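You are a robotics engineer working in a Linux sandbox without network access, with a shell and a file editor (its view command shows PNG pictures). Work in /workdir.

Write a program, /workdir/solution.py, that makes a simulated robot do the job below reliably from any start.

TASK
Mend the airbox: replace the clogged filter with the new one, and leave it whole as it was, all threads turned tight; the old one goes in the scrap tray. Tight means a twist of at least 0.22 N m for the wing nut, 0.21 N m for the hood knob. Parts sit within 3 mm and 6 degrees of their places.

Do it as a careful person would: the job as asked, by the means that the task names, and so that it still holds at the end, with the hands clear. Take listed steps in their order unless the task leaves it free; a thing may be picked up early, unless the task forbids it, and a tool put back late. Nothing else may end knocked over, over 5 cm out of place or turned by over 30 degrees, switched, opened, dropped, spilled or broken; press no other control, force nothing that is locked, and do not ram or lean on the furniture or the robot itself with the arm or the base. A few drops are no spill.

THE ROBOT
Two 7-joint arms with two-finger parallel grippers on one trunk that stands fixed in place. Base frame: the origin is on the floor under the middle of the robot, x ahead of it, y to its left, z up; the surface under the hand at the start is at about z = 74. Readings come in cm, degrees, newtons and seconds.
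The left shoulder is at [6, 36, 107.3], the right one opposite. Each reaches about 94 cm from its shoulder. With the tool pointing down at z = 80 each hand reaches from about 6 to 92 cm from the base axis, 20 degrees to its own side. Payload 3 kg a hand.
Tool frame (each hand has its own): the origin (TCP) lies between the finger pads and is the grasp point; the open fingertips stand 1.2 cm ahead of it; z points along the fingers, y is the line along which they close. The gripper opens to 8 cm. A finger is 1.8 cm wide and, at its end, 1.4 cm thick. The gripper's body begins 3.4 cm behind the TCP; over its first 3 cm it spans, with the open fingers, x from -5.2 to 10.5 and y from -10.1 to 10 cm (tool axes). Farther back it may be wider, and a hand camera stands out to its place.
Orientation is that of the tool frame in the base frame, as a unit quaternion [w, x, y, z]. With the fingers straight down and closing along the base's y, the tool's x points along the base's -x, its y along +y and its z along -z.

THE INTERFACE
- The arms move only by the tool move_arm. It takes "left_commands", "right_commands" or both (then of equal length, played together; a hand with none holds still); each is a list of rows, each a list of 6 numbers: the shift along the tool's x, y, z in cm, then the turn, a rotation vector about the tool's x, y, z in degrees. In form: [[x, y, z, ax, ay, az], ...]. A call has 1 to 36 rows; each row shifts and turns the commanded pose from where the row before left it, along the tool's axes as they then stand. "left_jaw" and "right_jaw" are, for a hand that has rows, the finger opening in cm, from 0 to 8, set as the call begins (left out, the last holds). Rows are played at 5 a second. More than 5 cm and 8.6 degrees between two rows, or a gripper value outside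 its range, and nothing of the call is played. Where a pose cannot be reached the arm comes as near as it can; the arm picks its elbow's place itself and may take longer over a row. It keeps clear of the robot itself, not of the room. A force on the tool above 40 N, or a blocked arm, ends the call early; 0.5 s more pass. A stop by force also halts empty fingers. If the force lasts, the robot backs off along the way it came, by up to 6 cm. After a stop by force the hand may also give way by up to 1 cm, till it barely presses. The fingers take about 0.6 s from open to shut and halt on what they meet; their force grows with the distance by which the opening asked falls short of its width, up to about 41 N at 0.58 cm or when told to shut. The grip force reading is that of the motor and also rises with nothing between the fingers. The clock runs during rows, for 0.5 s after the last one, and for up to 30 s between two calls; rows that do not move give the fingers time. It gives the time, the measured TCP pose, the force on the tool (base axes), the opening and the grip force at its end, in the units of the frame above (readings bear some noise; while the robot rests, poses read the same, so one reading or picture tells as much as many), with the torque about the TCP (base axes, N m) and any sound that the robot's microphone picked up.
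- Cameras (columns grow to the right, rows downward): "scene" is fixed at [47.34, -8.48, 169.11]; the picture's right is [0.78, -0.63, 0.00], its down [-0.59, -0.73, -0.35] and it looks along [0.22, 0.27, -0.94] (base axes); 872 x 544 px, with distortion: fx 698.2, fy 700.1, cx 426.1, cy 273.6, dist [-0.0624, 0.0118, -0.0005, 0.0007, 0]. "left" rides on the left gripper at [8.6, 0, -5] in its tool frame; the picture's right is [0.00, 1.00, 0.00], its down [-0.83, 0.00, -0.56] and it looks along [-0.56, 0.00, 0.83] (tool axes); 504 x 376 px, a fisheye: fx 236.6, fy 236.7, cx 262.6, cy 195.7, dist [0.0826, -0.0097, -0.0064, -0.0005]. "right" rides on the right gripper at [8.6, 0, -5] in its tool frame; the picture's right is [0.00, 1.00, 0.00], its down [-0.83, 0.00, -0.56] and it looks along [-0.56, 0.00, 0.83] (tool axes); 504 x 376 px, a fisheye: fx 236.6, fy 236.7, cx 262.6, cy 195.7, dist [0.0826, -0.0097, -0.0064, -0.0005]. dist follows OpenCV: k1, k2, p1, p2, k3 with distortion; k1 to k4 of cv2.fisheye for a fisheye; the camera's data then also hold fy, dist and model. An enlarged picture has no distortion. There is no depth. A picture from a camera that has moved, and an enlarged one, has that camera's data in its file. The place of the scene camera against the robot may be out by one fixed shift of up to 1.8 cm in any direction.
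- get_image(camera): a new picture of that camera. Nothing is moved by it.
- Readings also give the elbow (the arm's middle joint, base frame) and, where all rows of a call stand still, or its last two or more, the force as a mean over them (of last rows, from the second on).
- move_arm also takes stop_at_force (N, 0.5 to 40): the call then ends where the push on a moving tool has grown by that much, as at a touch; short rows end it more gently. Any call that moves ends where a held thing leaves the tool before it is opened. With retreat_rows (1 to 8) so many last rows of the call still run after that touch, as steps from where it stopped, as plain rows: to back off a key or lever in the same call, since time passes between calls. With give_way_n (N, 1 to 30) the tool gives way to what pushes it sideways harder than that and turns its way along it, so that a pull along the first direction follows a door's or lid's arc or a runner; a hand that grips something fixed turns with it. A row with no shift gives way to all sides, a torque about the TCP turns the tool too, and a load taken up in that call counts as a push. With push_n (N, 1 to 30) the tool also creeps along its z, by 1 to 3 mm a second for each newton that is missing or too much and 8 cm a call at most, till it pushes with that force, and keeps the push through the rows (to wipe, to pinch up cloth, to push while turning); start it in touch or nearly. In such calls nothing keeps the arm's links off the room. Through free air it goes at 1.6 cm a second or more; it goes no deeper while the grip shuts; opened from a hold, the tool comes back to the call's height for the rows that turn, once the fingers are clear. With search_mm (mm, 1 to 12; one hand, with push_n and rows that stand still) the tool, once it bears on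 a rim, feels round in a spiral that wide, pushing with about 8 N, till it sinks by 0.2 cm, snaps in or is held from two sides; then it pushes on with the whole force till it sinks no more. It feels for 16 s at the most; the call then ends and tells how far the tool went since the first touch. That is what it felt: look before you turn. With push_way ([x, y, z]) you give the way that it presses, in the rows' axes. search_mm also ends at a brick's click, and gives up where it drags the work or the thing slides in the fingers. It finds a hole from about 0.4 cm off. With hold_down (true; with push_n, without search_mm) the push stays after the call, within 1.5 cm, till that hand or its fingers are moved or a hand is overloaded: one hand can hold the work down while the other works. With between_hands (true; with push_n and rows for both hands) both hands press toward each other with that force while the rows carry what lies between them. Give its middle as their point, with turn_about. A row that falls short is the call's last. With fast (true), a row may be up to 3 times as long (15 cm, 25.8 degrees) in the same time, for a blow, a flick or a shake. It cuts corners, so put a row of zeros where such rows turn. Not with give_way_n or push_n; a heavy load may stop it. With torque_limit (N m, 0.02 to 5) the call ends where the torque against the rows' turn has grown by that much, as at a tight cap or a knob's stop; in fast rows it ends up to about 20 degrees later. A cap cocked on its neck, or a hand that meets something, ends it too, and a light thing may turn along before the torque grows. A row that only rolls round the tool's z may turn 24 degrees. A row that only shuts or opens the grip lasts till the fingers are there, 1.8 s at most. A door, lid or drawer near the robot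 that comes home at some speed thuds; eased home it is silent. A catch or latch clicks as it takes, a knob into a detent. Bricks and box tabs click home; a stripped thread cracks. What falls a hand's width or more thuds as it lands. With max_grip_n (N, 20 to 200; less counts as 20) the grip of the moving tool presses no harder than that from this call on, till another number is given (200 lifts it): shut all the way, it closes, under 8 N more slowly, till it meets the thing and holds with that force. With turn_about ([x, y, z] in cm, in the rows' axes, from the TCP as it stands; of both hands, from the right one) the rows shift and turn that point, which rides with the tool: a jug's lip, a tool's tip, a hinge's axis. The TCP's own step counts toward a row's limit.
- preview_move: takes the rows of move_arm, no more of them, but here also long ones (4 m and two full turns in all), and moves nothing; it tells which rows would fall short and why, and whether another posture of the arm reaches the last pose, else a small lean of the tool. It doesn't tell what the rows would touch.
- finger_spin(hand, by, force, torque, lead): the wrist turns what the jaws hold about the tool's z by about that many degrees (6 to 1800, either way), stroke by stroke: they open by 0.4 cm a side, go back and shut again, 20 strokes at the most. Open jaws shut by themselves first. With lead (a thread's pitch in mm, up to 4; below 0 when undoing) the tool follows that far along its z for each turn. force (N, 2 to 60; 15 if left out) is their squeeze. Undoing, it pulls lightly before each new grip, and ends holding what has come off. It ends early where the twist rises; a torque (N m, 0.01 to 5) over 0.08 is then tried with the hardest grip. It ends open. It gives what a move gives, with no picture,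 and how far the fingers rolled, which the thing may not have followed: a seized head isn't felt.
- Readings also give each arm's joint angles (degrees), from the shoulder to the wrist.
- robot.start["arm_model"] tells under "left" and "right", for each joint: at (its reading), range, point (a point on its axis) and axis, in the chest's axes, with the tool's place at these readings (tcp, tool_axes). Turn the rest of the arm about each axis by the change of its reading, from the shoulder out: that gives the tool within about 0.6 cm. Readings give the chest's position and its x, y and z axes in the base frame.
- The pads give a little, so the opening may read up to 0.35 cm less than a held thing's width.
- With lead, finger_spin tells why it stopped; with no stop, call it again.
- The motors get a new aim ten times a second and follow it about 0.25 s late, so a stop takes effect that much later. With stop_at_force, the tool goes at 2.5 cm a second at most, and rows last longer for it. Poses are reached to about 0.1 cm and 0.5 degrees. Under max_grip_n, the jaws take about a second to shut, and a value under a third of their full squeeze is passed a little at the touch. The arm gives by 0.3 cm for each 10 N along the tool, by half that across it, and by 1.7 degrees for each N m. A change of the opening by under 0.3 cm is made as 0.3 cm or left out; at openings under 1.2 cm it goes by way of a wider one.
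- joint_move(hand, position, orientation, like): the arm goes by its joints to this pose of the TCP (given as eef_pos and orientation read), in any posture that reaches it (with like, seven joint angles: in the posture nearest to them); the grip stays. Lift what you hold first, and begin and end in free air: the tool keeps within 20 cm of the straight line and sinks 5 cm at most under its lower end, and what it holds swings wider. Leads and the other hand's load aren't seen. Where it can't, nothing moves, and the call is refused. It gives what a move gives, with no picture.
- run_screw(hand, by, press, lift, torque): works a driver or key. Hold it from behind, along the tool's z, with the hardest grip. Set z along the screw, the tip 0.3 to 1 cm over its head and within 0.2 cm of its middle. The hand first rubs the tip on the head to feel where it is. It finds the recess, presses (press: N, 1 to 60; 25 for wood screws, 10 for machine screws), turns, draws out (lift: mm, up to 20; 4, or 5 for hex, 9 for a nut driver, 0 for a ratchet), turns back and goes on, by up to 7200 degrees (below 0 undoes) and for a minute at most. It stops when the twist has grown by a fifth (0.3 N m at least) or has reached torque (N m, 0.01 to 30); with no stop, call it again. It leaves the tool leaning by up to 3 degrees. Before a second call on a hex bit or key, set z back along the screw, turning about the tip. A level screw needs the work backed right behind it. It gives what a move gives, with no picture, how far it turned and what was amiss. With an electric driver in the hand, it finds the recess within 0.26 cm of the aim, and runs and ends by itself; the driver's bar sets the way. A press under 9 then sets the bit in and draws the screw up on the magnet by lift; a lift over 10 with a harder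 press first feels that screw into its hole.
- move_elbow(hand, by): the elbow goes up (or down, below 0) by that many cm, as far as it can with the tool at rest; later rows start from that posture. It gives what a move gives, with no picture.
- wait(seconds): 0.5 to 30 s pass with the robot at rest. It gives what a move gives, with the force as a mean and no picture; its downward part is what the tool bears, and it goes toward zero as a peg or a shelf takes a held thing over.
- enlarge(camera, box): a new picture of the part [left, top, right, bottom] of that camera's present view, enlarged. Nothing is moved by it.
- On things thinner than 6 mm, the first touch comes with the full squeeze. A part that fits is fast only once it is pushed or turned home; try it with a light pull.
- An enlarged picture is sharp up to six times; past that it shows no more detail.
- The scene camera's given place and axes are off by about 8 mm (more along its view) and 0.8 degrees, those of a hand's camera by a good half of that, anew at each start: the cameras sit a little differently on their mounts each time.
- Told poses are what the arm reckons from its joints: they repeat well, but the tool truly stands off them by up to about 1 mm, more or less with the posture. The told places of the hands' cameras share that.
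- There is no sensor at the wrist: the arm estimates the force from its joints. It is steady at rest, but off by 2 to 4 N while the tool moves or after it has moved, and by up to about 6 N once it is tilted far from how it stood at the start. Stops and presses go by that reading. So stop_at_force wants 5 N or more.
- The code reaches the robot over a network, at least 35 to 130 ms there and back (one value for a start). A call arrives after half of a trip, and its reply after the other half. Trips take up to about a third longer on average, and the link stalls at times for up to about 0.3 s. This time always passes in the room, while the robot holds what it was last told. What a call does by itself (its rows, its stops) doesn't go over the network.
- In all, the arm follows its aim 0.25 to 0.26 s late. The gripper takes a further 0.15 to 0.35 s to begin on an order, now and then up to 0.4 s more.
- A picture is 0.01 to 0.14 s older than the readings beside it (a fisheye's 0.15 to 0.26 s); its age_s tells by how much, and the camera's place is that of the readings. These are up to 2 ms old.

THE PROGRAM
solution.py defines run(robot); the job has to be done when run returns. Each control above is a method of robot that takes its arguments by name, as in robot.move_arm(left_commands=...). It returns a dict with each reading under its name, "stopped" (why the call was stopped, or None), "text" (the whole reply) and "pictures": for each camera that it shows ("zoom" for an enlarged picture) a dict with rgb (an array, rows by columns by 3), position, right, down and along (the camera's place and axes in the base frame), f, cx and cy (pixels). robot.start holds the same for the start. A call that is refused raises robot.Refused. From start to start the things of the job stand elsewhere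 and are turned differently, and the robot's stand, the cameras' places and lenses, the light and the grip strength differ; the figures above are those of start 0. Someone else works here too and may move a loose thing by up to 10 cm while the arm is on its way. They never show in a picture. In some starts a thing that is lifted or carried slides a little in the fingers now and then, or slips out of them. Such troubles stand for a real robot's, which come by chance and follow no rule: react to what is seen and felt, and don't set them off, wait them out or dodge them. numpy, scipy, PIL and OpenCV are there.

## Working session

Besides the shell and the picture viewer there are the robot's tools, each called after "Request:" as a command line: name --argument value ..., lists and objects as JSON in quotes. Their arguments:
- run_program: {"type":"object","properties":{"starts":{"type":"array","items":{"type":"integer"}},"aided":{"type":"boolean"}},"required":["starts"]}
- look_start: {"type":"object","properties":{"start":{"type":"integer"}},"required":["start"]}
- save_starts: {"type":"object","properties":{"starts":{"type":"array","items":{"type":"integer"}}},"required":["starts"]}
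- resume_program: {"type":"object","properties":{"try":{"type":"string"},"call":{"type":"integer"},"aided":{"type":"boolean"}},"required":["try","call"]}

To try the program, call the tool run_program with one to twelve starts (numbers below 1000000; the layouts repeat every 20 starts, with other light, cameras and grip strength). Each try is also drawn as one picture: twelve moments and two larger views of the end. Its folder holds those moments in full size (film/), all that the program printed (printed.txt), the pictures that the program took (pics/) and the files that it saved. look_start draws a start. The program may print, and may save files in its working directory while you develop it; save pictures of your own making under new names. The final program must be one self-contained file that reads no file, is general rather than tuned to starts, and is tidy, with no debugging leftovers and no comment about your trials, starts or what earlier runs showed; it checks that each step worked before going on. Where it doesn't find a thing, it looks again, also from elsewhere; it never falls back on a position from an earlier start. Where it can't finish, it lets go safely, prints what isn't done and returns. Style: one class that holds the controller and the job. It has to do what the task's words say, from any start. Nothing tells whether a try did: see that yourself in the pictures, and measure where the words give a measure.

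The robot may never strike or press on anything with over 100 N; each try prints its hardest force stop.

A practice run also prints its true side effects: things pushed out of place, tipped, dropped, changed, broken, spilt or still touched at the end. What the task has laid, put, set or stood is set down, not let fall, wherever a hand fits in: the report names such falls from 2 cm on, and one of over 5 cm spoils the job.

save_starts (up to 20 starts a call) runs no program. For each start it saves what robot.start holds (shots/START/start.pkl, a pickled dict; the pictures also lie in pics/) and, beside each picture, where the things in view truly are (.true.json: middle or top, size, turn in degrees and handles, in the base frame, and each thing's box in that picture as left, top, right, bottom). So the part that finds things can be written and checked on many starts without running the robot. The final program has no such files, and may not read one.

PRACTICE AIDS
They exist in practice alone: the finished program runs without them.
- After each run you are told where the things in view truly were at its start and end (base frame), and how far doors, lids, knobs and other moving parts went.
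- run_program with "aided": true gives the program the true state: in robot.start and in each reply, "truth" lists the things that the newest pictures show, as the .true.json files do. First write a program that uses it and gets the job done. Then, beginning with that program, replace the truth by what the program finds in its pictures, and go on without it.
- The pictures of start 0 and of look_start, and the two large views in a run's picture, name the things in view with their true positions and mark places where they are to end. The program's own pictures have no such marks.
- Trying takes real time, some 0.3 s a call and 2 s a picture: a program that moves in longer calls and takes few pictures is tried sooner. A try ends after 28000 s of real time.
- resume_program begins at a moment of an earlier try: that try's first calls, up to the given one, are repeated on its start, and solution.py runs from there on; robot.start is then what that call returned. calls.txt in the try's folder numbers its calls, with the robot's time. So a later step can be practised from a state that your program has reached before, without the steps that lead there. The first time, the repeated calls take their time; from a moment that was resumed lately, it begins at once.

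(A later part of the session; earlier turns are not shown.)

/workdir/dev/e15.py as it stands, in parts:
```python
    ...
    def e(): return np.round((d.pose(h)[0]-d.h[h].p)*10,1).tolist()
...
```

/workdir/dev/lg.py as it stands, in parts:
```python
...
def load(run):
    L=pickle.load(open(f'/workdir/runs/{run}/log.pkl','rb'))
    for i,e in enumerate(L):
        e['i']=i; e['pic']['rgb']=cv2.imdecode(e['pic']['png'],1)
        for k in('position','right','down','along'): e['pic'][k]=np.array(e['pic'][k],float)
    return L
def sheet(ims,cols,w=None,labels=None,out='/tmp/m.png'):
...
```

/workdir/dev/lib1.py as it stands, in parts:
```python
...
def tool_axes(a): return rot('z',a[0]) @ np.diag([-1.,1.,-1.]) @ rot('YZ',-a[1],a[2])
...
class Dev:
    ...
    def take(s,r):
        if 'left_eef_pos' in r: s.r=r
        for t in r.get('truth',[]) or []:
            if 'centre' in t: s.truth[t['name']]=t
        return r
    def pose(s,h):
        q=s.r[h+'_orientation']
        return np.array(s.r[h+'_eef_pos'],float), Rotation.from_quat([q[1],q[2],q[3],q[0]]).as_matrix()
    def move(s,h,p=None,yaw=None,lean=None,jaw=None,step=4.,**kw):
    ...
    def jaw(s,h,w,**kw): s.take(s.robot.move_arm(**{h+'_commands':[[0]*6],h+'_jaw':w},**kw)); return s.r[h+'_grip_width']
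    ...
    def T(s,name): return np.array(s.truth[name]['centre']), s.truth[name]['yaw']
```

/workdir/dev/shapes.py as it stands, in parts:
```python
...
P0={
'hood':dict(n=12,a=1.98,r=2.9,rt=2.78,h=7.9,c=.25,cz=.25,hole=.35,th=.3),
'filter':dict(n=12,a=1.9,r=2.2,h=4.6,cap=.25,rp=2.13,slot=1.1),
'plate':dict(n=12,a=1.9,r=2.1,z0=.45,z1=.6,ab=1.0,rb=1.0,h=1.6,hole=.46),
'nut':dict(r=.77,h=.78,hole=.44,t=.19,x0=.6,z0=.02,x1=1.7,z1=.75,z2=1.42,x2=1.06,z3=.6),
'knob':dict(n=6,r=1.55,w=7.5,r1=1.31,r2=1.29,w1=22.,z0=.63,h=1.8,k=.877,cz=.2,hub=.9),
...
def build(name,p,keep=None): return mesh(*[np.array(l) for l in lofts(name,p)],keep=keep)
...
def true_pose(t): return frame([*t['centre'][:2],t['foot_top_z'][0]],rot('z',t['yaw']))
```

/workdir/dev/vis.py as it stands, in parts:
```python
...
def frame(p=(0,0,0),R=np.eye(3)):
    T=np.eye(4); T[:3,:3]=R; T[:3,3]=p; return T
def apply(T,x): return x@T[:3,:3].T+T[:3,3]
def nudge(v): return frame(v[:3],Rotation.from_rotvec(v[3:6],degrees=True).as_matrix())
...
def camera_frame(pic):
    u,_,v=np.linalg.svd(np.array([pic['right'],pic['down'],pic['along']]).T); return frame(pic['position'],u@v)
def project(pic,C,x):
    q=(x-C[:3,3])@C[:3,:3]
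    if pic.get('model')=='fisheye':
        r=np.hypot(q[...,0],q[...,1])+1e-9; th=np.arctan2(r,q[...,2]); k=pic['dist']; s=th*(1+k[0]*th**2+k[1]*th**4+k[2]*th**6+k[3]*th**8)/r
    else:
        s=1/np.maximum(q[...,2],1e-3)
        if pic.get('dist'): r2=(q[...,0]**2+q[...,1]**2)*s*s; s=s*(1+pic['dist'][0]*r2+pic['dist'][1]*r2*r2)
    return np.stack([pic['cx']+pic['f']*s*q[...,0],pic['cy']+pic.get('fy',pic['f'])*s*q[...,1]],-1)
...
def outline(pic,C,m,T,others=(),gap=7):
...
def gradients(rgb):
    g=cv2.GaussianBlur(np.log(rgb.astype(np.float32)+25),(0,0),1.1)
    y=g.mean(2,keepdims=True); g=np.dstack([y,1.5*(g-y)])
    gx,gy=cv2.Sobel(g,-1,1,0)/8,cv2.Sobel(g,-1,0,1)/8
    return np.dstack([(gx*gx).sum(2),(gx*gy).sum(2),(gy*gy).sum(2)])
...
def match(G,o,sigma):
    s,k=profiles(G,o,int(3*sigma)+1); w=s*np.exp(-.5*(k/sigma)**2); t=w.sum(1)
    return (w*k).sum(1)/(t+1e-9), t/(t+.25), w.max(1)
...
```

```bash
cd /workdir; cat > dev/fit.py <<'E'
from shapes import *
import cv2
def prepare(pic,hand=None):
    G=gradients(pic['rgb']); a=.5*np.arctan2(2*G[...,1],G[...,0]-G[...,2]); s=np.sqrt(np.hypot(2*G[...,1],G[...,0]-G[...,2]))*1e4
    thin=cv2.Canny((s*np.cos(a)).astype(np.int16),(s*np.sin(a)).astype(np.int16),70,140,L2gradient=True)>0
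    near=np.array([cv2.distanceTransform(np.uint8(~(thin&(np.cos(2*a-b*np.pi/6)>.8))),cv2.DIST_L2,3) for b in range(12)])
    return NS(pic=pic,told=camera_frame(pic),C=camera_frame(pic),G=G,near=near,others=[],hand=hand)
def moved(P,v): return P@nudge(v)@np.linalg.inv(P)
def search(shots,m,T,P,span,rng=np.random.default_rng(0)):
    """random search for pose"""
    span=np.array(span,float); v=np.zeros(6); I=np.linalg.inv(P)
    for k,count in ((1,2500),(.3,600),(.1,400)):
        V=np.clip(v+k*span*rng.uniform(-1,1,(count,6)),-span,span); V[0]=v
        R=Rotation.from_rotvec(V[:,3:],degrees=True).as_matrix(); total=0
        for s in shots:
            N=moved(P,v)@T; o=outline(s.pic,s.C,m,N,s.others,12)
            if len(o.x)<5: continue
            x=apply(I@T,o.x)@R.transpose(0,2,1)+V[:,None,:3]
            uv=project(s.pic,I@s.C,x); blur=2+.12*np.median(np.linalg.norm(uv-uv[0],axis=2))
            uv=np.clip(np.round(uv).astype(int),0,np.array(s.G.shape[1::-1])-1)
            b=np.round(np.arctan2(o.n[:,1],o.n[:,0])*12/np.pi).astype(int)%12
            total=total+(np.where(o.rim,1,.4)/(1+(s.near[b,uv[...,1],uv[...,0]]/blur)**2)).sum(1)
        v=V[np.argmax(total)]
    return moved(P,v)@T
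def rows(s,m,T,P,blur):
    o=s.o=outline(s.pic,s.C,m,T,s.others,6); r,w,best=match(s.G,o,blur); x=apply(T,o.x)
    def slope(F): return np.array([((project(s.pic,s.C,apply(moved(F,1e-3*e),x))-o.uv)*o.n).sum(1) for e in np.eye(6)]).T*1e3
    s.score=best[o.rim].mean() if o.rim.sum()>5 else 0; s.best=best
    return slope(P),-slope(s.C),r,w*np.where(o.rim,1,.4)/blur**2/12
def refine(shots,m,T,P,sigma,T0=None,blurs=(5,3.5,2.5,2,1.5,1.5)):
    T0=T if T0 is None else T0; D=np.linalg.inv(P)@T@np.linalg.inv(T0)@P
    v=np.r_[D[:3,3],Rotation.from_matrix(D[:3,:3]).as_rotvec(degrees=True)]
    for blur in blurs:
        H=np.diag(1/np.square(sigma)); g=-H@v; T=moved(P,v)@T0
        for s in shots:
            J,_,r,w=rows(s,m,T,P,blur); H=H+J.T@(J*w[:,None]); g=g+J.T@(r*w)
        v=v+np.linalg.solve(H,g)
    return moved(P,v)@T0, np.mean([s.score for s in shots]), np.sqrt(np.diag(np.linalg.inv(H)))
def pivot(T,m): return frame(apply(T,m.quads.reshape(-1,3)).mean(0))
M={k:build(k,p) for k,p in P0.items()}
def vec(D): return np.r_[D[:3,3],Rotation.from_matrix(D[:3,:3]).as_rotvec(degrees=True)]
E
cat > dev/calib.py <<'E'
import sys; sys.path.insert(0,'/workdir/dev')
from fit import *; import lg
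from scipy.optimize import least_squares
def calibrate(shots,T,verbose=False):
    m=M['hood']; seen=[]
    def around(T): return [(M['knob'],T@frame([0,0,7.9])),(M['base'],T@frame([0,0,-4.2]))]
    for s in shots:
        s.others=around(T); P=pivot(T,m); N=search([s],m,T,P,[1.2,1.2,1.2,1,1,3]); s.others=around(N)
        N,sc,_=refine([s],m,N,P,[1,1,1,1,1,3]); seen.append(N)
        if verbose: print(round(sc,2),vec(np.linalg.inv(P)@N@np.linalg.inv(T)@P))
    x=apply(np.eye(4),m.quads.reshape(-1,3)[::7]); P=pivot(T,m)
    sig=np.array([.4,.4,.4,.45,.45,.45,2,2,.02,.3,.3,5])
    def res(v): return np.r_[v/sig,np.concatenate([(project(s.pic,s.told@nudge(v[:6]),apply(moved(P,v[6:])@T,x))-project(s.pic,s.told,apply(N,x))).ravel()/8 for s,N in zip(shots,seen)])]
    v=least_squares(res,np.zeros(12),loss='soft_l1').x
    for blur in (3,2,1.5,1.5):
        H=np.diag(1/sig**2); g=-H@v; N=moved(P,v[6:])@T
        for s in shots:
            s.C=s.told@nudge(v[:6]); s.others=around(N); A,B,r,w=rows(s,m,N,P,blur); J=np.c_[B,A]; H=H+J.T@(J*w[:,None]); g=g+J.T@(r*w)
        v=v+np.linalg.solve(H,g)
    if verbose: print('cam',v[:6],'hood',v[6:],'scores',np.array([s.score for s in shots]),'\n  sd',np.sqrt(np.diag(np.linalg.inv(H))))
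    return nudge(v[:6]),moved(P,v[6:])@T
if __name__=='__main__':
    import pickle; out={}
    for r in ('020_start16','020_start7','020_start10'):
        L=lg.load(r); E=[e for e in L if e['tag']=='whole']; T=true_pose(E[0]['truth']['red airbox hood'])
        S=[prepare(e['pic']) for e in E]; D,N=calibrate(S,T,True); out[r,E[0]['hand']]=D
        for sub in ([0,2,5,7],[1,3,4,6]): print(sub,vec(calibrate([S[i] for i in sub],T)[0]))
        for s in S:
            s.C=s.told@D; P=pivot(N,M['hood']); Q,sc,_=refine([s],M['hood'],N,P,[.3,.3,.3,.3,.3,1]); print('  ',round(sc,2),vec(np.linalg.inv(P)@Q@np.linalg.inv(N)@P))
    pickle.dump(out,open('/tmp/cal.pkl','wb'))
E
time python3 dev/calib.py
```

```text
0.88 [ 0.425 -0.515 -0.622  0.636  0.373 -0.462]
0.89 [ 0.631  0.072 -0.61  -0.182  0.415 -0.248]
0.84 [-0.     0.404 -0.608  0.023 -0.351 -0.465]
0.89 [-0.456  0.01  -0.65   0.219 -0.117 -0.095]
0.76 [-0.357 -0.102 -0.547  0.636 -1.265 -1.612]
0.89 [-0.008  0.426 -0.635 -0.391 -0.125 -0.008]
0.85 [ 0.605  0.12  -0.549 -0.112  0.329  0.186]
0.89 [ 0.446 -0.578 -0.591  0.387  0.397 -0.499]
cam [ 0.133 -0.183 -0.789 -0.243  0.086 -0.042] hood [ 0.121 -0.092 -0.001 -0.011  0.151 -0.144] scores [0.822 0.83  0.82  0.479 0.821 0.751 0.821 0.876] 
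  sd [0.073 0.025 0.026 0.061 0.254 0.365 0.005 0.007 0.02  0.118 0.092 0.472]
[0, 2, 5, 7] [ 0.053  0.019 -0.274 -0.052 -0.119 -0.074]
[1, 3, 4, 6] [-0.042  0.044 -0.167  0.065  0.3    0.214]
   0.89 [ 0.029  0.024 -0.03   0.136  0.068 -0.161]
   0.87 [ 0.026 -0.026 -0.023 -0.034  0.136  0.008]
   0.91 [-0.024 -0.004 -0.031 -0.032 -0.045 -0.218]
   0.92 [-0.044  0.119 -0.046  0.049 -0.058  0.023]
   0.82 [-0.013  0.013 -0.016 -0.014 -0.021  0.214]
   0.89 [-0.002 -0.018 -0.059 -0.044 -0.012  0.079]
   0.87 [-0.029 -0.011  0.042 -0.024  0.062  0.25 ]
   0.88 [ 0.018 -0.018 -0.002  0.117  0.032 -0.241]
0.84 [-0.176  0.331 -0.093  0.423  0.656  0.03 ]
0.87 [-0.342 -0.146 -0.103 -0.521  0.677 -0.255]
0.9 [ 0.094 -0.401 -0.072 -0.136 -0.134 -0.075]
0.77 [ 0.43  -0.011 -0.048  0.614 -0.381 -0.408]
0.7 [ 0.434 -0.065 -0.029  0.02  -1.279 -0.118]
0.91 [ 0.023 -0.337 -0.042 -0.41  -0.471  0.118]
0.8 [-0.37  -0.079 -0.021 -0.617  0.228 -0.225]
0.82 [-0.014  0.32  -0.052  0.228  0.421 -0.506]
cam [-0.267  0.147  0.121 -0.458  0.256  0.24 ] hood [ 0.027 -0.005  0.    -0.015  0.095 -0.153] scores [0.803 0.85  0.905 0.858 0.784 0.848 0.739 0.733] 
  sd [0.067 0.023 0.024 0.056 0.255 0.365 0.005 0.006 0.02  0.11  0.086 0.468]
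[0, 2, 5, 7] [-0.119 -0.031 -0.116 -0.428  0.249  0.197]
[1, 3, 4, 6] [-0.018 -0.041 -0.021 -0.382  0.103  0.077]
   0.84 [-0.004 -0.012 -0.049  0.056  0.089  0.056]
   0.85 [ 0.006 -0.004 -0.044 -0.004  0.101  0.003]
   0.89 [ 0.001 -0.004 -0.023 -0.026  0.001  0.082]
   0.89 [-0.004 -0.011 -0.005 -0.023  0.046 -0.151]
   0.83 [-0.011  0.014 -0.    -0.076  0.134  0.121]
   0.89 [ 0.007  0.028  0.003 -0.026  0.006  0.117]
   0.78 [-0.039 -0.028  0.026 -0.001 -0.033 -0.021]
   0.84 [ 0.063 -0.013  0.001  0.033  0.022 -0.239]
0.88 [-0.398 -0.282  1.04  -0.229  0.245 -0.472]
0.86 [-0.37   0.226  1.007  0.15   0.225  0.088]
0.83 [ 0.128  0.318  1.005 -0.015 -0.105  0.145]
0.88 [ 0.295 -0.156  1.013 -0.093  0.197 -0.212]
0.83 [ 0.308 -0.134  1.063 -0.145  0.223 -0.14 ]
0.86 [ 0.141  0.345  1.033 -0.239 -0.065 -0.357]
0.78 [-0.457  0.26   1.113  0.583  0.332  0.418]
0.83 [-0.418 -0.307  1.066 -0.017 -0.001  0.192]
cam [ 0.017 -0.222  1.095  0.081 -0.041 -0.034] hood [-0.082 -0.021  0.003 -0.055  0.069 -0.152] scores [0.827 0.862 0.884 0.886 0.747 0.835 0.775 0.782] 
  sd [0.065 0.02  0.023 0.051 0.252 0.367 0.005 0.006 0.02  0.103 0.08  0.465]
[0, 2, 5, 7] [ 0.024 -0.107  0.418 -0.078 -0.221 -0.162]
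[1, 3, 4, 6] [-0.053 -0.178  0.291 -0.344  0.234  0.19 ]
   0.82 [ 0.006 -0.001 -0.024 -0.083  0.047 -0.125]
   0.84 [ 0.017 -0.016 -0.04   0.017  0.067  0.012]
   0.89 [ 0.002 -0.011 -0.025  0.004 -0.027  0.225]
   0.89 [-0.004  0.005 -0.025  0.005  0.02   0.067]
   0.8 [-0.012  0.022  0.018  0.022  0.064 -0.037]
   0.88 [ 0.018  0.001 -0.009 -0.021 -0.033 -0.149]
   0.84 [-0.021 -0.007  0.025 -0.006 -0.003 -0.261]
   0.83 [-0.022 -0.011  0.023 -0.04  -0.038  0.27 ]
real	0m16.189s
user	0m27.307s
sys	0m0.839s
```

```bash
cd /workdir; cat > /tmp/t.py <<'E'
import sys; sys.path.insert(0,'/workdir/dev')
import lg, numpy as np
np.set_printoptions(precision=2,suppress=True,linewidth=200)
for r in ('020_start16','020_start7','020_start10'):
    L=lg.load(r); d=[]
    for e in L:
        p,R=e['pose']; S=1 if e['hand']=='right' else -1
        if any(e['tag'].startswith(k) for k in('lift','gripped hood knob','gripped wing')):
            n='hood knob' if 'knob' in e['tag'] else 'wing nut'; print(r,e['tag'],p,e['truth'][n]['foot_top_z'],e['w'])
        u=S*np.degrees(np.arctan2(-R[0,1],R[1,1])); a=np.degrees(np.arctan2(S*p[1]+36,p[0]-6))
        d.append(round(float((e['joints'][6]+u-a+180)%360-180)))
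    print(d[::2]); print(L[-1]['joints'])
E
python3 /tmp/t.py
```

```text
020_start16 gripped hood knob [64.93  0.04 88.91] [87.5, 89.3] 3.01
020_start16 lift0 knob [65.02  0.01 88.89] [88.0, 89.8] 3.01
020_start16 lift1 knob [65.   -0.01 89.49] [88.6, 90.4] 3.01
020_start16 gripped wing nut [65.01  0.05 86.82] [85.4, 86.9] 3.29
020_start16 lift0 nut [64.92 -0.01 87.21] [86.0, 87.5] 3.25
020_start16 lift1 nut [64.89 -0.02 87.76] [86.5, 88.0] 3.25
020_start16 gripped wing nut [51.94 10.01 76.8 ] [75.4, 76.9] 3.29
020_start16 gripped hood knob [51.79  2.4  76.82] [75.4, 77.2] 2.97
[-2, 3, 10, 17, 6, 1, 20, 5, 10, 25, 14, 9, 20, 14, 2, 2, 12, 1, -5, 8, -1, 15, 2, 6, 20, 8, 9, 1, 11, 0, 1, 12, -20, -22, 3, -6, 24, 31, 34, 19, 24, 19, 19, 18, 22, 30, 31, 26, 25, 24, 29, 29, 29, 28, 24, 24, 24, 23, 23, 22, 23, 23, 22]
[-6.5, 49.1, 49.9, 89.2, -41.3, 61.4, -35.9]
020_start7 gripped hood knob [50.01 -5.02 88.95] [87.5, 89.3] 3.0
020_start7 lift0 knob [49.99 -4.99 88.93] [88.0, 89.8] 3.0
020_start7 lift1 knob [50.   -5.03 89.53] [88.6, 90.4] 3.0
020_start7 gripped wing nut [50.06 -5.01 86.64] [85.4, 86.9] 3.27
020_start7 lift0 nut [50.06 -5.04 87.07] [85.9, 87.4] 3.26
020_start7 lift1 nut [50.05 -5.06 87.6 ] [86.4, 87.9] 3.26
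[-1, 0, 0, 3, 2, 1, 12, 0, 4, 9, 20, 7, 14, 16, -24, -6, 2, 1, -1, 4, 0, 11, 3, 6, 16, 14, 9, -3, -2, 7, 6, 14, -34, -38, 0, 0, -9, -9, -5, -14, -30, -28]
[-45.8, 3.1, 57.2, 156.4, 32.9, -3.9, -34.2]
020_start10 gripped hood knob [60.01  9.97 88.95] [87.5, 89.3] 2.81
020_start10 lift0 knob [60.04  9.99 88.94] [88.0, 89.8] 2.81
020_start10 lift1 knob [60.    9.95 89.6 ] [88.6, 90.5] 2.81
020_start10 gripped wing nut [60.02 10.   86.78] [85.4, 86.9] 3.27
020_start10 lift0 nut [60.01  9.98 87.17] [86.0, 87.5] 3.27
020_start10 lift1 nut [59.99  9.99 87.72] [86.5, 88.0] 3.27
[0, 2, 4, 9, 2, 11, -5, -1, 0, 5, 4, 0, 8, 4, 0, 2, 0, -7, -13, -3, 1, -14, -8, -8, 2, -11, -7, -4, -2, -19, -10, -2]
[19.9, 19.7, 6.1, 115.8, -3.1, 44.9, -172.3]
```

```bash
cd /workdir; cat > dev/e16.py <<'E'
def run(robot):
    d=Dev(robot); h='right'
    d.move('left',[40,45,108])
    def e(): return np.round((d.pose(h)[0]-d.h[h].p)*10,1).tolist()
    d.move(h,[60,-10,100],0); d.move(h); print('arr',e())
    o=[]
    for i in range(8): d.move(h,d.h[h].p+[0,0,.05],180*((i+1)%2)); o.append(e()[2])
    print('roll+dz',o,e())
    o=[]
    for i in range(8): d.move(h,d.h[h].p+[0,0,.05]); d.jaw(h,5 if i%2 else 3); o.append(e()[2])
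    print('dz,jaw',o,e())
    o=[]
    for i in range(8): d.move(h,d.h[h].p,180*((i+1)%2)); o.append(e()[2])
    print('roll',o,e())
    d.move(h,[60,-10,88.95],-40,jaw=5); d.move(h); print('at knob',e())
    for i in range(5):
        d.jaw(h,0); a=e(); d.move(h,d.h[h].p+[0,0,.053],200); b=e(); t=d.r['text'].split('\n')[0]; d.jaw(h,5); c=e(); d.move(h,None,-40); print(a,b,c,e(),t)
    print(d.r['text'])
    try: print(robot.move_arm(right_commands=[[.05,0,0,0,0,-20]])['right_eef_pos'])
    except robot.Refused as x: print(x)
    try: print(robot.move_arm(right_commands=[[0,0,0,.1,0,-20]])['right_eef_pos'])
    except robot.Refused as x: print(x)
    try: print(robot.move_arm(right_commands=[[0,0,-3,0,0,-20]])['right_eef_pos'])
    except robot.Refused as x: print(x)
    try: print(robot.move_arm(right_commands=[[2,0,-1,0,0,-20]])['right_eef_pos'])
    except robot.Refused as x: print(x)
    r=robot.preview_move(right_commands=[[-40,0,0,0,0,0],[40,0,0,0,0,0]]); print(r.keys(), r['text'])
    r=robot.preview_move(right_commands=[[-4,0,0,0,0,0]]); print(r.keys(), r['text'])
E
cat dev/lib1.py dev/e16.py > solution.py
```

```text
(no output)
```

Request:
run_program --starts '[5]' --aided true

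```text
start 5: the program crashed; ended at 56 s after 36 calls; force stops 0; side effects: none; picture: runs/022_start5/film.png
truly, at the start (base frame, cm): new filter middle [65.3, -22.0, 77.7], turned -179.0 degrees; red airbox hood middle [60.0, -10.0, 83.5], turned -90.0 degrees; hood knob middle [60.0, -10.0, 88.4], turned -90.0 degrees; scrap tray top [62.5, 11.5, 75.8], turned -90.0 degrees; airbox base middle [60.0, -10.0, 81.9], turned -90.0 degrees; airbox board middle [55.5, -10.0, 75.2], turned -90.0 degrees; scrap tray middle [62.5, 11.5, 76.8], turned -90.0 degrees
truly, at the end (base frame, cm): new filter middle [65.3, -22.0, 77.7], turned -179.0 degrees; red airbox hood middle [60.0, -10.0, 83.5], turned -90.0 degrees; hood knob middle [60.0, -10.0, 88.4], turned -90.0 degrees; scrap tray top [62.5, 11.5, 75.8], turned -90.0 degrees; airbox base middle [60.0, -10.0, 81.9], turned -90.0 degrees; airbox board middle [55.5, -10.0, 75.2], turned -90.0 degrees; airbox leaflet middle [87.1, -5.4, 87.3], turned -87.0 degrees; scrap tray middle [62.5, 11.5, 76.8], turned -90.0 degrees
arr [0.0, -0.3, 0.1]
roll+dz [0.6, 0.4, 1.0, 1.7, 2.3, 1.8, 2.4, 2.9] [0.4, -0.6, 2.9]
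dz,jaw [3.0, 2.5, 3.1, 2.6, 2.4, 3.1, 2.6, 3.1] [0.3, -0.6, 3.1]
roll [2.7, 3.0, 2.5, 2.9, 3.0, 3.0, 2.5, 3.1] [0.2, 0.1, 3.1]
Traceback (most recent call last):
  File "solution.py", line 84, in run
    d.move(h,[60,-10,88.95],-40,jaw=5); d.move(h); print('at knob',e())
    ~~~~~~^^^^^^^^^^^^^^^^^^^^^^^^^^^^
  File "solution.py", line 45, in move
    s.take(s.robot.move_arm(**{h+'_commands':rows},**kw))
           ~~~~~~~~~~~~~~~~^^^^^^^^^^^^^^^^^^^^^^^^^^^^^
Refused: row 1 steps farther than a row can; nothing moved
```

```bash
cd /workdir; head -12 runs/022_start5/printed.txt
```

```text
arr [0.0, -0.3, 0.1]
roll+dz [0.6, 0.4, 1.0, 1.7, 2.3, 1.8, 2.4, 2.9] [0.4, -0.6, 2.9]
dz,jaw [3.0, 2.5, 3.1, 2.6, 2.4, 3.1, 2.6, 3.1] [0.3, -0.6, 3.1]
roll [2.7, 3.0, 2.5, 2.9, 3.0, 3.0, 2.5, 3.1] [0.2, 0.1, 3.1]
Traceback (most recent call last):
  File "solution.py", line 84, in run
    d.move(h,[60,-10,88.95],-40,jaw=5); d.move(h); print('at knob',e())
    ~~~~~~^^^^^^^^^^^^^^^^^^^^^^^^^^^^
```

```bash
cd /workdir; cat > dev/e16.py <<'E'
def run(robot):
    d=Dev(robot); h='right'
    d.move('left',[40,45,108]); d.move(h,[60,-10,100],0); d.move(h)
    def go(row,n):
        try: d.take(robot.move_arm(right_commands=[row]*n+[[0]*6]))
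        except robot.Refused as x: print(row,x); return
        p,R=d.pose(h); print(row,n,p,Rotation.from_matrix(R@tool_axes([0,0,0]).T).as_rotvec(degrees=True))
    go([0]*6,1)
    go([0,0,-.014,0,0,0],35); go([0,0,-.014,0,0,0],35); go([0,0,.01,0,0,0],35); go([0,0,.01,0,0,0],35)
    go([0,0,0,0,0,.14],35); go([0,0,0,0,0,-.1],35); go([0,0,0,0,0,.044],35); go([0,0,0,0,0,.014],35);go([0,0,0,0,0,.014],35)
    for row in ([0,0,-.05,0,0,-20],[0,0,-.1,0,0,20],[0,0,-.3,0,0,-20],[0,0,-1,0,0,20],[.01,0,0,0,0,-20],[.05,0,0,0,0,20],[.3,0,0,0,0,-20],[0,0,0,.1,0,20],[0,0,0,.5,0,-20]): go(row,1)
    r=robot.preview_move(right_commands=[[-40,0,0,0,0,0],[40,0,0,0,0,0]]); print(r.keys(), r['text'])
    r=robot.preview_move(right_commands=[[-4,0,0,0,0,0]]); print(r.keys(), r['text'])
E
cat dev/lib1.py dev/e16.py > solution.py
```

```text
(no output)
```

Request:
run_program --starts '[5]' --aided true

```text
start 5: the program ran to its end; ended at 82 s after 24 calls; force stops 0; side effects: none; picture: runs/023_start5/film.png
truly, at the start (base frame, cm): new filter middle [65.3, -22.0, 77.7], turned -179.0 degrees; red airbox hood middle [60.0, -10.0, 83.5], turned -90.0 degrees; hood knob middle [60.0, -10.0, 88.4], turned -90.0 degrees; scrap tray top [62.5, 11.5, 75.8], turned -90.0 degrees; airbox base middle [60.0, -10.0, 81.9], turned -90.0 degrees; airbox board middle [55.5, -10.0, 75.2], turned -90.0 degrees; scrap tray middle [62.5, 11.5, 76.8], turned -90.0 degrees
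truly, at the end (base frame, cm): new filter middle [65.3, -22.0, 77.7], turned -179.0 degrees; red airbox hood middle [60.0, -10.0, 83.5], turned -90.0 degrees; hood knob middle [60.0, -10.0, 88.4], turned -90.0 degrees; scrap tray top [62.5, 11.5, 75.8], turned -90.0 degrees; airbox base middle [60.0, -10.0, 81.9], turned -90.0 degrees; airbox board middle [55.5, -10.0, 75.2], turned -90.0 degrees; airbox leaflet middle [87.1, -5.4, 87.3], turned -87.0 degrees; scrap tray middle [62.5, 11.5, 76.8], turned -90.0 degrees
[0, 0, 0, 0, 0, 0] 1 [ 59.98 -10.04 100.06] [0. 0. 0.]
[0, 0, -0.014, 0, 0, 0] 35 [ 60.01 -10.02 100.4 ] [0. 0. 0.]
[0, 0, -0.014, 0, 0, 0] 35 [ 60.03 -10.04 100.7 ] [0. 0. 0.]
[0, 0, 0.01, 0, 0, 0] 35 [ 60.02 -10.02 100.41] [0. 0. 0.]
[0, 0, 0.01, 0, 0, 0] 35 [ 60.01 -10.01 100.  ] [0. 0. 0.]
[0, 0, 0, 0, 0, 0.14] 35 [ 60.   -10.   100.01] [ 0.    0.   -5.04]
[0, 0, 0, 0, 0, -0.1] 35 [ 59.99 -10.02 100.01] [ 0.    0.   -1.49]
[0, 0, 0, 0, 0, 0.044] 35 [ 59.99 -10.02 100.01] [ 0.    0.   -2.52]
[0, 0, 0, 0, 0, 0.014] 35 [ 59.99 -10.02 100.01] [ 0.    0.   -2.98]
[0, 0, 0, 0, 0, 0.014] 35 [ 59.99 -10.02 100.01] [ 0.    0.   -3.44]
[0, 0, -0.05, 0, 0, -20] 1 [ 60.01 -10.05 100.11] [ 0.    0.   16.55]
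[0, 0, -0.1, 0, 0, 20] 1 [ 60.01 -10.05 100.21] [ 0.    0.   -3.67]
[0, 0, -0.3, 0, 0, -20] row 1 steps farther than a row can; nothing moved
[0, 0, -1, 0, 0, 20] row 1 steps farther than a row can; nothing moved
[0.01, 0, 0, 0, 0, -20] 1 [ 60.02 -10.06 100.19] [ 0.    0.   16.55]
[0.05, 0, 0, 0, 0, 20] 1 [ 60.02 -10.06 100.19] [ 0.    0.   -3.55]
[0.3, 0, 0, 0, 0, -20] row 1 steps farther than a row can; nothing moved
[0, 0, 0, 0.1, 0, 20] 1 [ 60.02 -10.08 100.18] [  0.     0.   -23.65]
[0, 0, 0, 0.5, 0, -20] 1 [ 60.02 -10.07 100.21] [-0.46 -0.11 -3.44]
dict_keys(['stopped', 'text', 'right hand would fall short', 'truth', 'pictures']) right hand would fall short: row 1, 2 (row 1: the arm is stretched; short by 18.5 cm and 0.0 degrees; another posture of the arm reaches the last pose)
dict_keys(['stopped', 'text', 'every row is in reach', 'truth', 'pictures']) every row is in reach
```

```bash
cd /workdir; head -6 runs/023_start5/printed.txt
```

```text
[0, 0, 0, 0, 0, 0] 1 [ 59.98 -10.04 100.06] [0. 0. 0.]
[0, 0, -0.014, 0, 0, 0] 35 [ 60.01 -10.02 100.4 ] [0. 0. 0.]
[0, 0, -0.014, 0, 0, 0] 35 [ 60.03 -10.04 100.7 ] [0. 0. 0.]
[0, 0, 0.01, 0, 0, 0] 35 [ 60.02 -10.02 100.41] [0. 0. 0.]
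[0, 0, 0.01, 0, 0, 0] 35 [ 60.01 -10.01 100.  ] [0. 0. 0.]
[0, 0, 0, 0, 0, 0.14] 35 [ 60.   -10.   100.01] [ 0.    0.   -5.04]
```

Request:
save_starts --starts '[100,101,102,103,104,105,106,107,108,109,110,111,112,113,114,115,116,117,118,119]'

```text
shots/100: start.pkl, pics/000_scene.true.json, pics/000_right.true.json, pics/000_left.true.json
shots/101: start.pkl, pics/000_scene.true.json, pics/000_right.true.json, pics/000_left.true.json
shots/102: start.pkl, pics/000_scene.true.json, pics/000_right.true.json, pics/000_left.true.json
shots/103: start.pkl, pics/000_scene.true.json, pics/000_right.true.json, pics/000_left.true.json
shots/104: start.pkl, pics/000_scene.true.json, pics/000_right.true.json, pics/000_left.true.json
shots/105: start.pkl, pics/000_scene.true.json, pics/000_right.true.json, pics/000_left.true.json
shots/106: start.pkl, pics/000_scene.true.json, pics/000_right.true.json, pics/000_left.true.json
shots/107: start.pkl, pics/000_scene.true.json, pics/000_right.true.json, pics/000_left.true.json
shots/108: start.pkl, pics/000_scene.true.json, pics/000_right.true.json, pics/000_left.true.json
shots/109: start.pkl, pics/000_scene.true.json, pics/000_right.true.json, pics/000_left.true.json
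shots/110: start.pkl, pics/000_scene.true.json, pics/000_right.true.json, pics/000_left.true.json
shots/111: start.pkl, pics/000_scene.true.json, pics/000_right.true.json, pics/000_left.true.json
shots/112: start.pkl, pics/000_scene.true.json, pics/000_right.true.json, pics/000_left.true.json
shots/113: start.pkl, pics/000_scene.true.json, pics/000_right.true.json, pics/000_left.true.json
shots/114: start.pkl, pics/000_scene.true.json, pics/000_right.true.json, pics/000_left.true.json
shots/115: start.pkl, pics/000_scene.true.json, pics/000_right.true.json, pics/000_left.true.json
shots/116: start.pkl, pics/000_scene.true.json, pics/000_right.true.json, pics/000_left.true.json
shots/117: start.pkl, pics/000_scene.true.json, pics/000_right.true.json, pics/000_left.true.json
shots/118: start.pkl, pics/000_scene.true.json, pics/000_right.true.json, pics/000_left.true.json
shots/119: start.pkl, pics/000_scene.true.json, pics/000_right.true.json, pics/000_left.true.json
```

```bash
cd /workdir; cat > /tmp/t.py <<'E'
import sys; sys.path.insert(0,'/workdir/dev')
from vis import *; import lg, pickle, json, glob
def rays(pic,C,uv):
    K=np.array([[pic['f'],0,pic['cx']],[0,pic.get('fy',pic['f']),pic['cy']],[0,0,1.]]); uv=np.array(uv,float).reshape(-1,1,2); D=np.array(pic.get('dist',[0]*5),float)
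    x=(cv2.fisheye.undistortPoints if pic.get('model')=='fisheye' else cv2.undistortPoints)(uv,K,D)[:,0]
    return np.c_[x,np.ones(len(x))]@C[:3,:3].T
ims=[]
for s in list(range(20))+list(range(100,120)):
    st=pickle.load(open(f'shots/{s}/start.pkl','rb')); pic=st['pictures']['scene']; C=camera_frame(pic)
    tr={t['name']:t for f in glob.glob(f'shots/{s}/pics/*.true.json') for t in json.load(open(f))['things'] if 'centre' in t}
    b=np.array(tr['scrap tray']['centre'][:2])-[2.5,21.5]
    g=np.log(cv2.GaussianBlur(pic['rgb'],(0,0),1).astype(np.float32)+12); r=g[...,0]-g[...,1]; bl=g[...,2]-g[...,1]
    red=(r>.5)&(bl>-.3); n,lab,stat,cen=cv2.connectedComponentsWithStats(np.uint8(red)); out=[]
    for i in range(1,n):
        if stat[i,4]<150: continue
        ring=(cv2.dilate(np.uint8(lab==i),np.ones((41,41)))>0)&~red
        d=rays(pic,C,cen[i])[0]; p=C[:3,3]+d*(84-C[2,3])/d[2]
        out.append((round(float((r[ring]<-.04).mean()),2),int(stat[i,4]),np.round(p[:2]-b,1).tolist(),round(float(np.median(r[ring])),2)))
    print(s,sorted(out,reverse=True)[:2])
    if s>=100: ims.append(st['pictures']['right']['rgb'])
lg.sheet(ims,5,340)
E
python3 /tmp/t.py
```

```text
0 [(0.83, 3195, [-0.3, 0.7], -0.11), (0.0, 1748, [22.2, -4.2], 0.03)]
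1 [(0.59, 3879, [-1.3, 2.1], -0.08), (0.0, 1771, [15.3, -5.6], 0.03)]
2 [(0.78, 2549, [-2.1, 0.6], -0.14), (0.0, 1196, [16.7, -2.9], 0.0)]
3 [(0.75, 3596, [0.5, 0.4], -0.13), (0.01, 838, [20.6, 14.0], 0.0)]
4 [(0.83, 3154, [-1.4, -1.0], -0.12), (0.0, 1689, [19.6, -7.1], 0.01)]
5 [(0.83, 3681, [0.9, 0.1], -0.1), (0.0, 1963, [22.4, -0.5], 0.03)]
6 [(0.8, 3833, [-0.5, -0.5], -0.1), (0.0, 1878, [18.0, -3.8], 0.03)]
7 [(0.79, 3133, [-0.7, 1.3], -0.09), (0.0, 1631, [20.0, -0.7], 0.05)]
8 [(0.39, 4812, [-1.8, 0.3], -0.01), (0.0, 1876, [17.8, -0.4], 0.05)]
9 [(0.57, 2992, [-1.9, -0.5], -0.05), (0.0, 1366, [17.8, -4.8], 0.08)]
10 [(0.71, 4016, [0.5, -1.0], -0.11), (0.0, 1894, [18.3, -3.0], 0.02)]
11 [(0.75, 3847, [-0.7, 1.0], -0.09), (0.0, 1846, [16.0, -2.6], 0.05)]
12 [(0.82, 3400, [-2.2, 0.4], -0.11), (0.01, 923, [17.1, 18.6], 0.01)]
13 [(0.8, 3656, [-0.3, -0.2], -0.12), (0.0, 1803, [19.4, -1.5], 0.02)]
14 [(0.72, 2979, [-0.7, 2.0], -0.07), (0.0, 1496, [19.0, -2.9], 0.06)]
15 [(0.76, 3569, [0.1, 0.4], -0.08), (0.0, 1792, [19.7, 5.0], 0.06)]
16 [(0.7, 2044, [-1.6, -0.9], -0.1), (0.0, 972, [17.7, -6.2], 0.04)]
17 [(0.76, 3810, [-0.8, -0.9], -0.12), (0.0, 1749, [20.1, -1.7], 0.02)]
18 [(0.83, 3514, [-0.7, 0.7], -0.12), (0.01, 828, [15.0, 14.9], 0.01)]
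19 [(0.81, 3827, [-1.6, -1.2], -0.11), (0.0, 1992, [18.5, -4.2], 0.04)]
100 [(0.56, 2217, [1.7, -2.1], -0.07), (0.0, 1026, [23.6, -9.3], 0.06)]
101 [(0.7, 4031, [0.1, 1.4], -0.13), (0.01, 918, [16.1, 14.7], 0.0)]
102 [(0.77, 2446, [0.5, 1.3], -0.07), (0.0, 1212, [19.5, -2.2], 0.06)]
103 [(0.25, 5227, [-0.0, 0.8], 0.06), (0.0, 2117, [18.9, -9.3], 0.03)]
104 [(0.75, 3544, [-0.3, 0.2], -0.06), (0.0, 1899, [20.8, -6.6], 0.06)]
105 [(0.82, 3857, [-2.8, 0.4], -0.12), (0.0, 1987, [18.0, -0.8], 0.02)]
106 [(0.76, 3375, [-1.1, -1.2], -0.08), (0.0, 1710, [17.4, -4.5], 0.06)]
107 [(0.83, 2554, [0.2, 0.3], -0.12), (0.0, 1342, [20.8, -1.4], 0.02)]
108 [(0.82, 3962, [0.1, -2.1], -0.11), (0.0, 1968, [21.4, -1.6], 0.03)]
109 [(0.82, 3027, [-0.7, -0.4], -0.14), (0.02, 476, [16.4, 13.9], 0.0)]
110 [(0.83, 3544, [1.2, 0.7], -0.12), (0.0, 1787, [19.2, -1.1], 0.01)]
111 [(0.78, 3639, [-1.7, 0.2], -0.09), (0.0, 1819, [15.0, -3.5], 0.04)]
112 [(0.64, 3840, [-0.9, -0.1], -0.06), (0.0, 1990, [17.1, -1.2], 0.07)]
113 [(0.43, 2298, [-1.6, 0.6], 0.02), (0.0, 816, [16.8, 1.3], 0.02)]
114 [(0.83, 3087, [-0.7, 0.6], -0.12), (0.0, 1632, [19.0, -4.2], 0.02)]
115 [(0.31, 4890, [1.4, 1.0], 0.04), (0.0, 1649, [19.3, 2.3], 0.05)]
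116 [(0.77, 3547, [-0.4, 0.1], -0.09), (0.0, 1788, [18.8, -5.0], 0.05)]
117 [(0.81, 2449, [1.0, 0.2], -0.14), (0.0, 1243, [22.1, 0.3], 0.0)]
118 [(0.49, 4147, [0.2, -0.6], -0.04), (0.0, 2066, [18.2, -5.3], 0.1)]
119 [(0.78, 2383, [-2.1, 1.7], -0.12), (0.01, 610, [17.5, 18.4], 0.01)]
```

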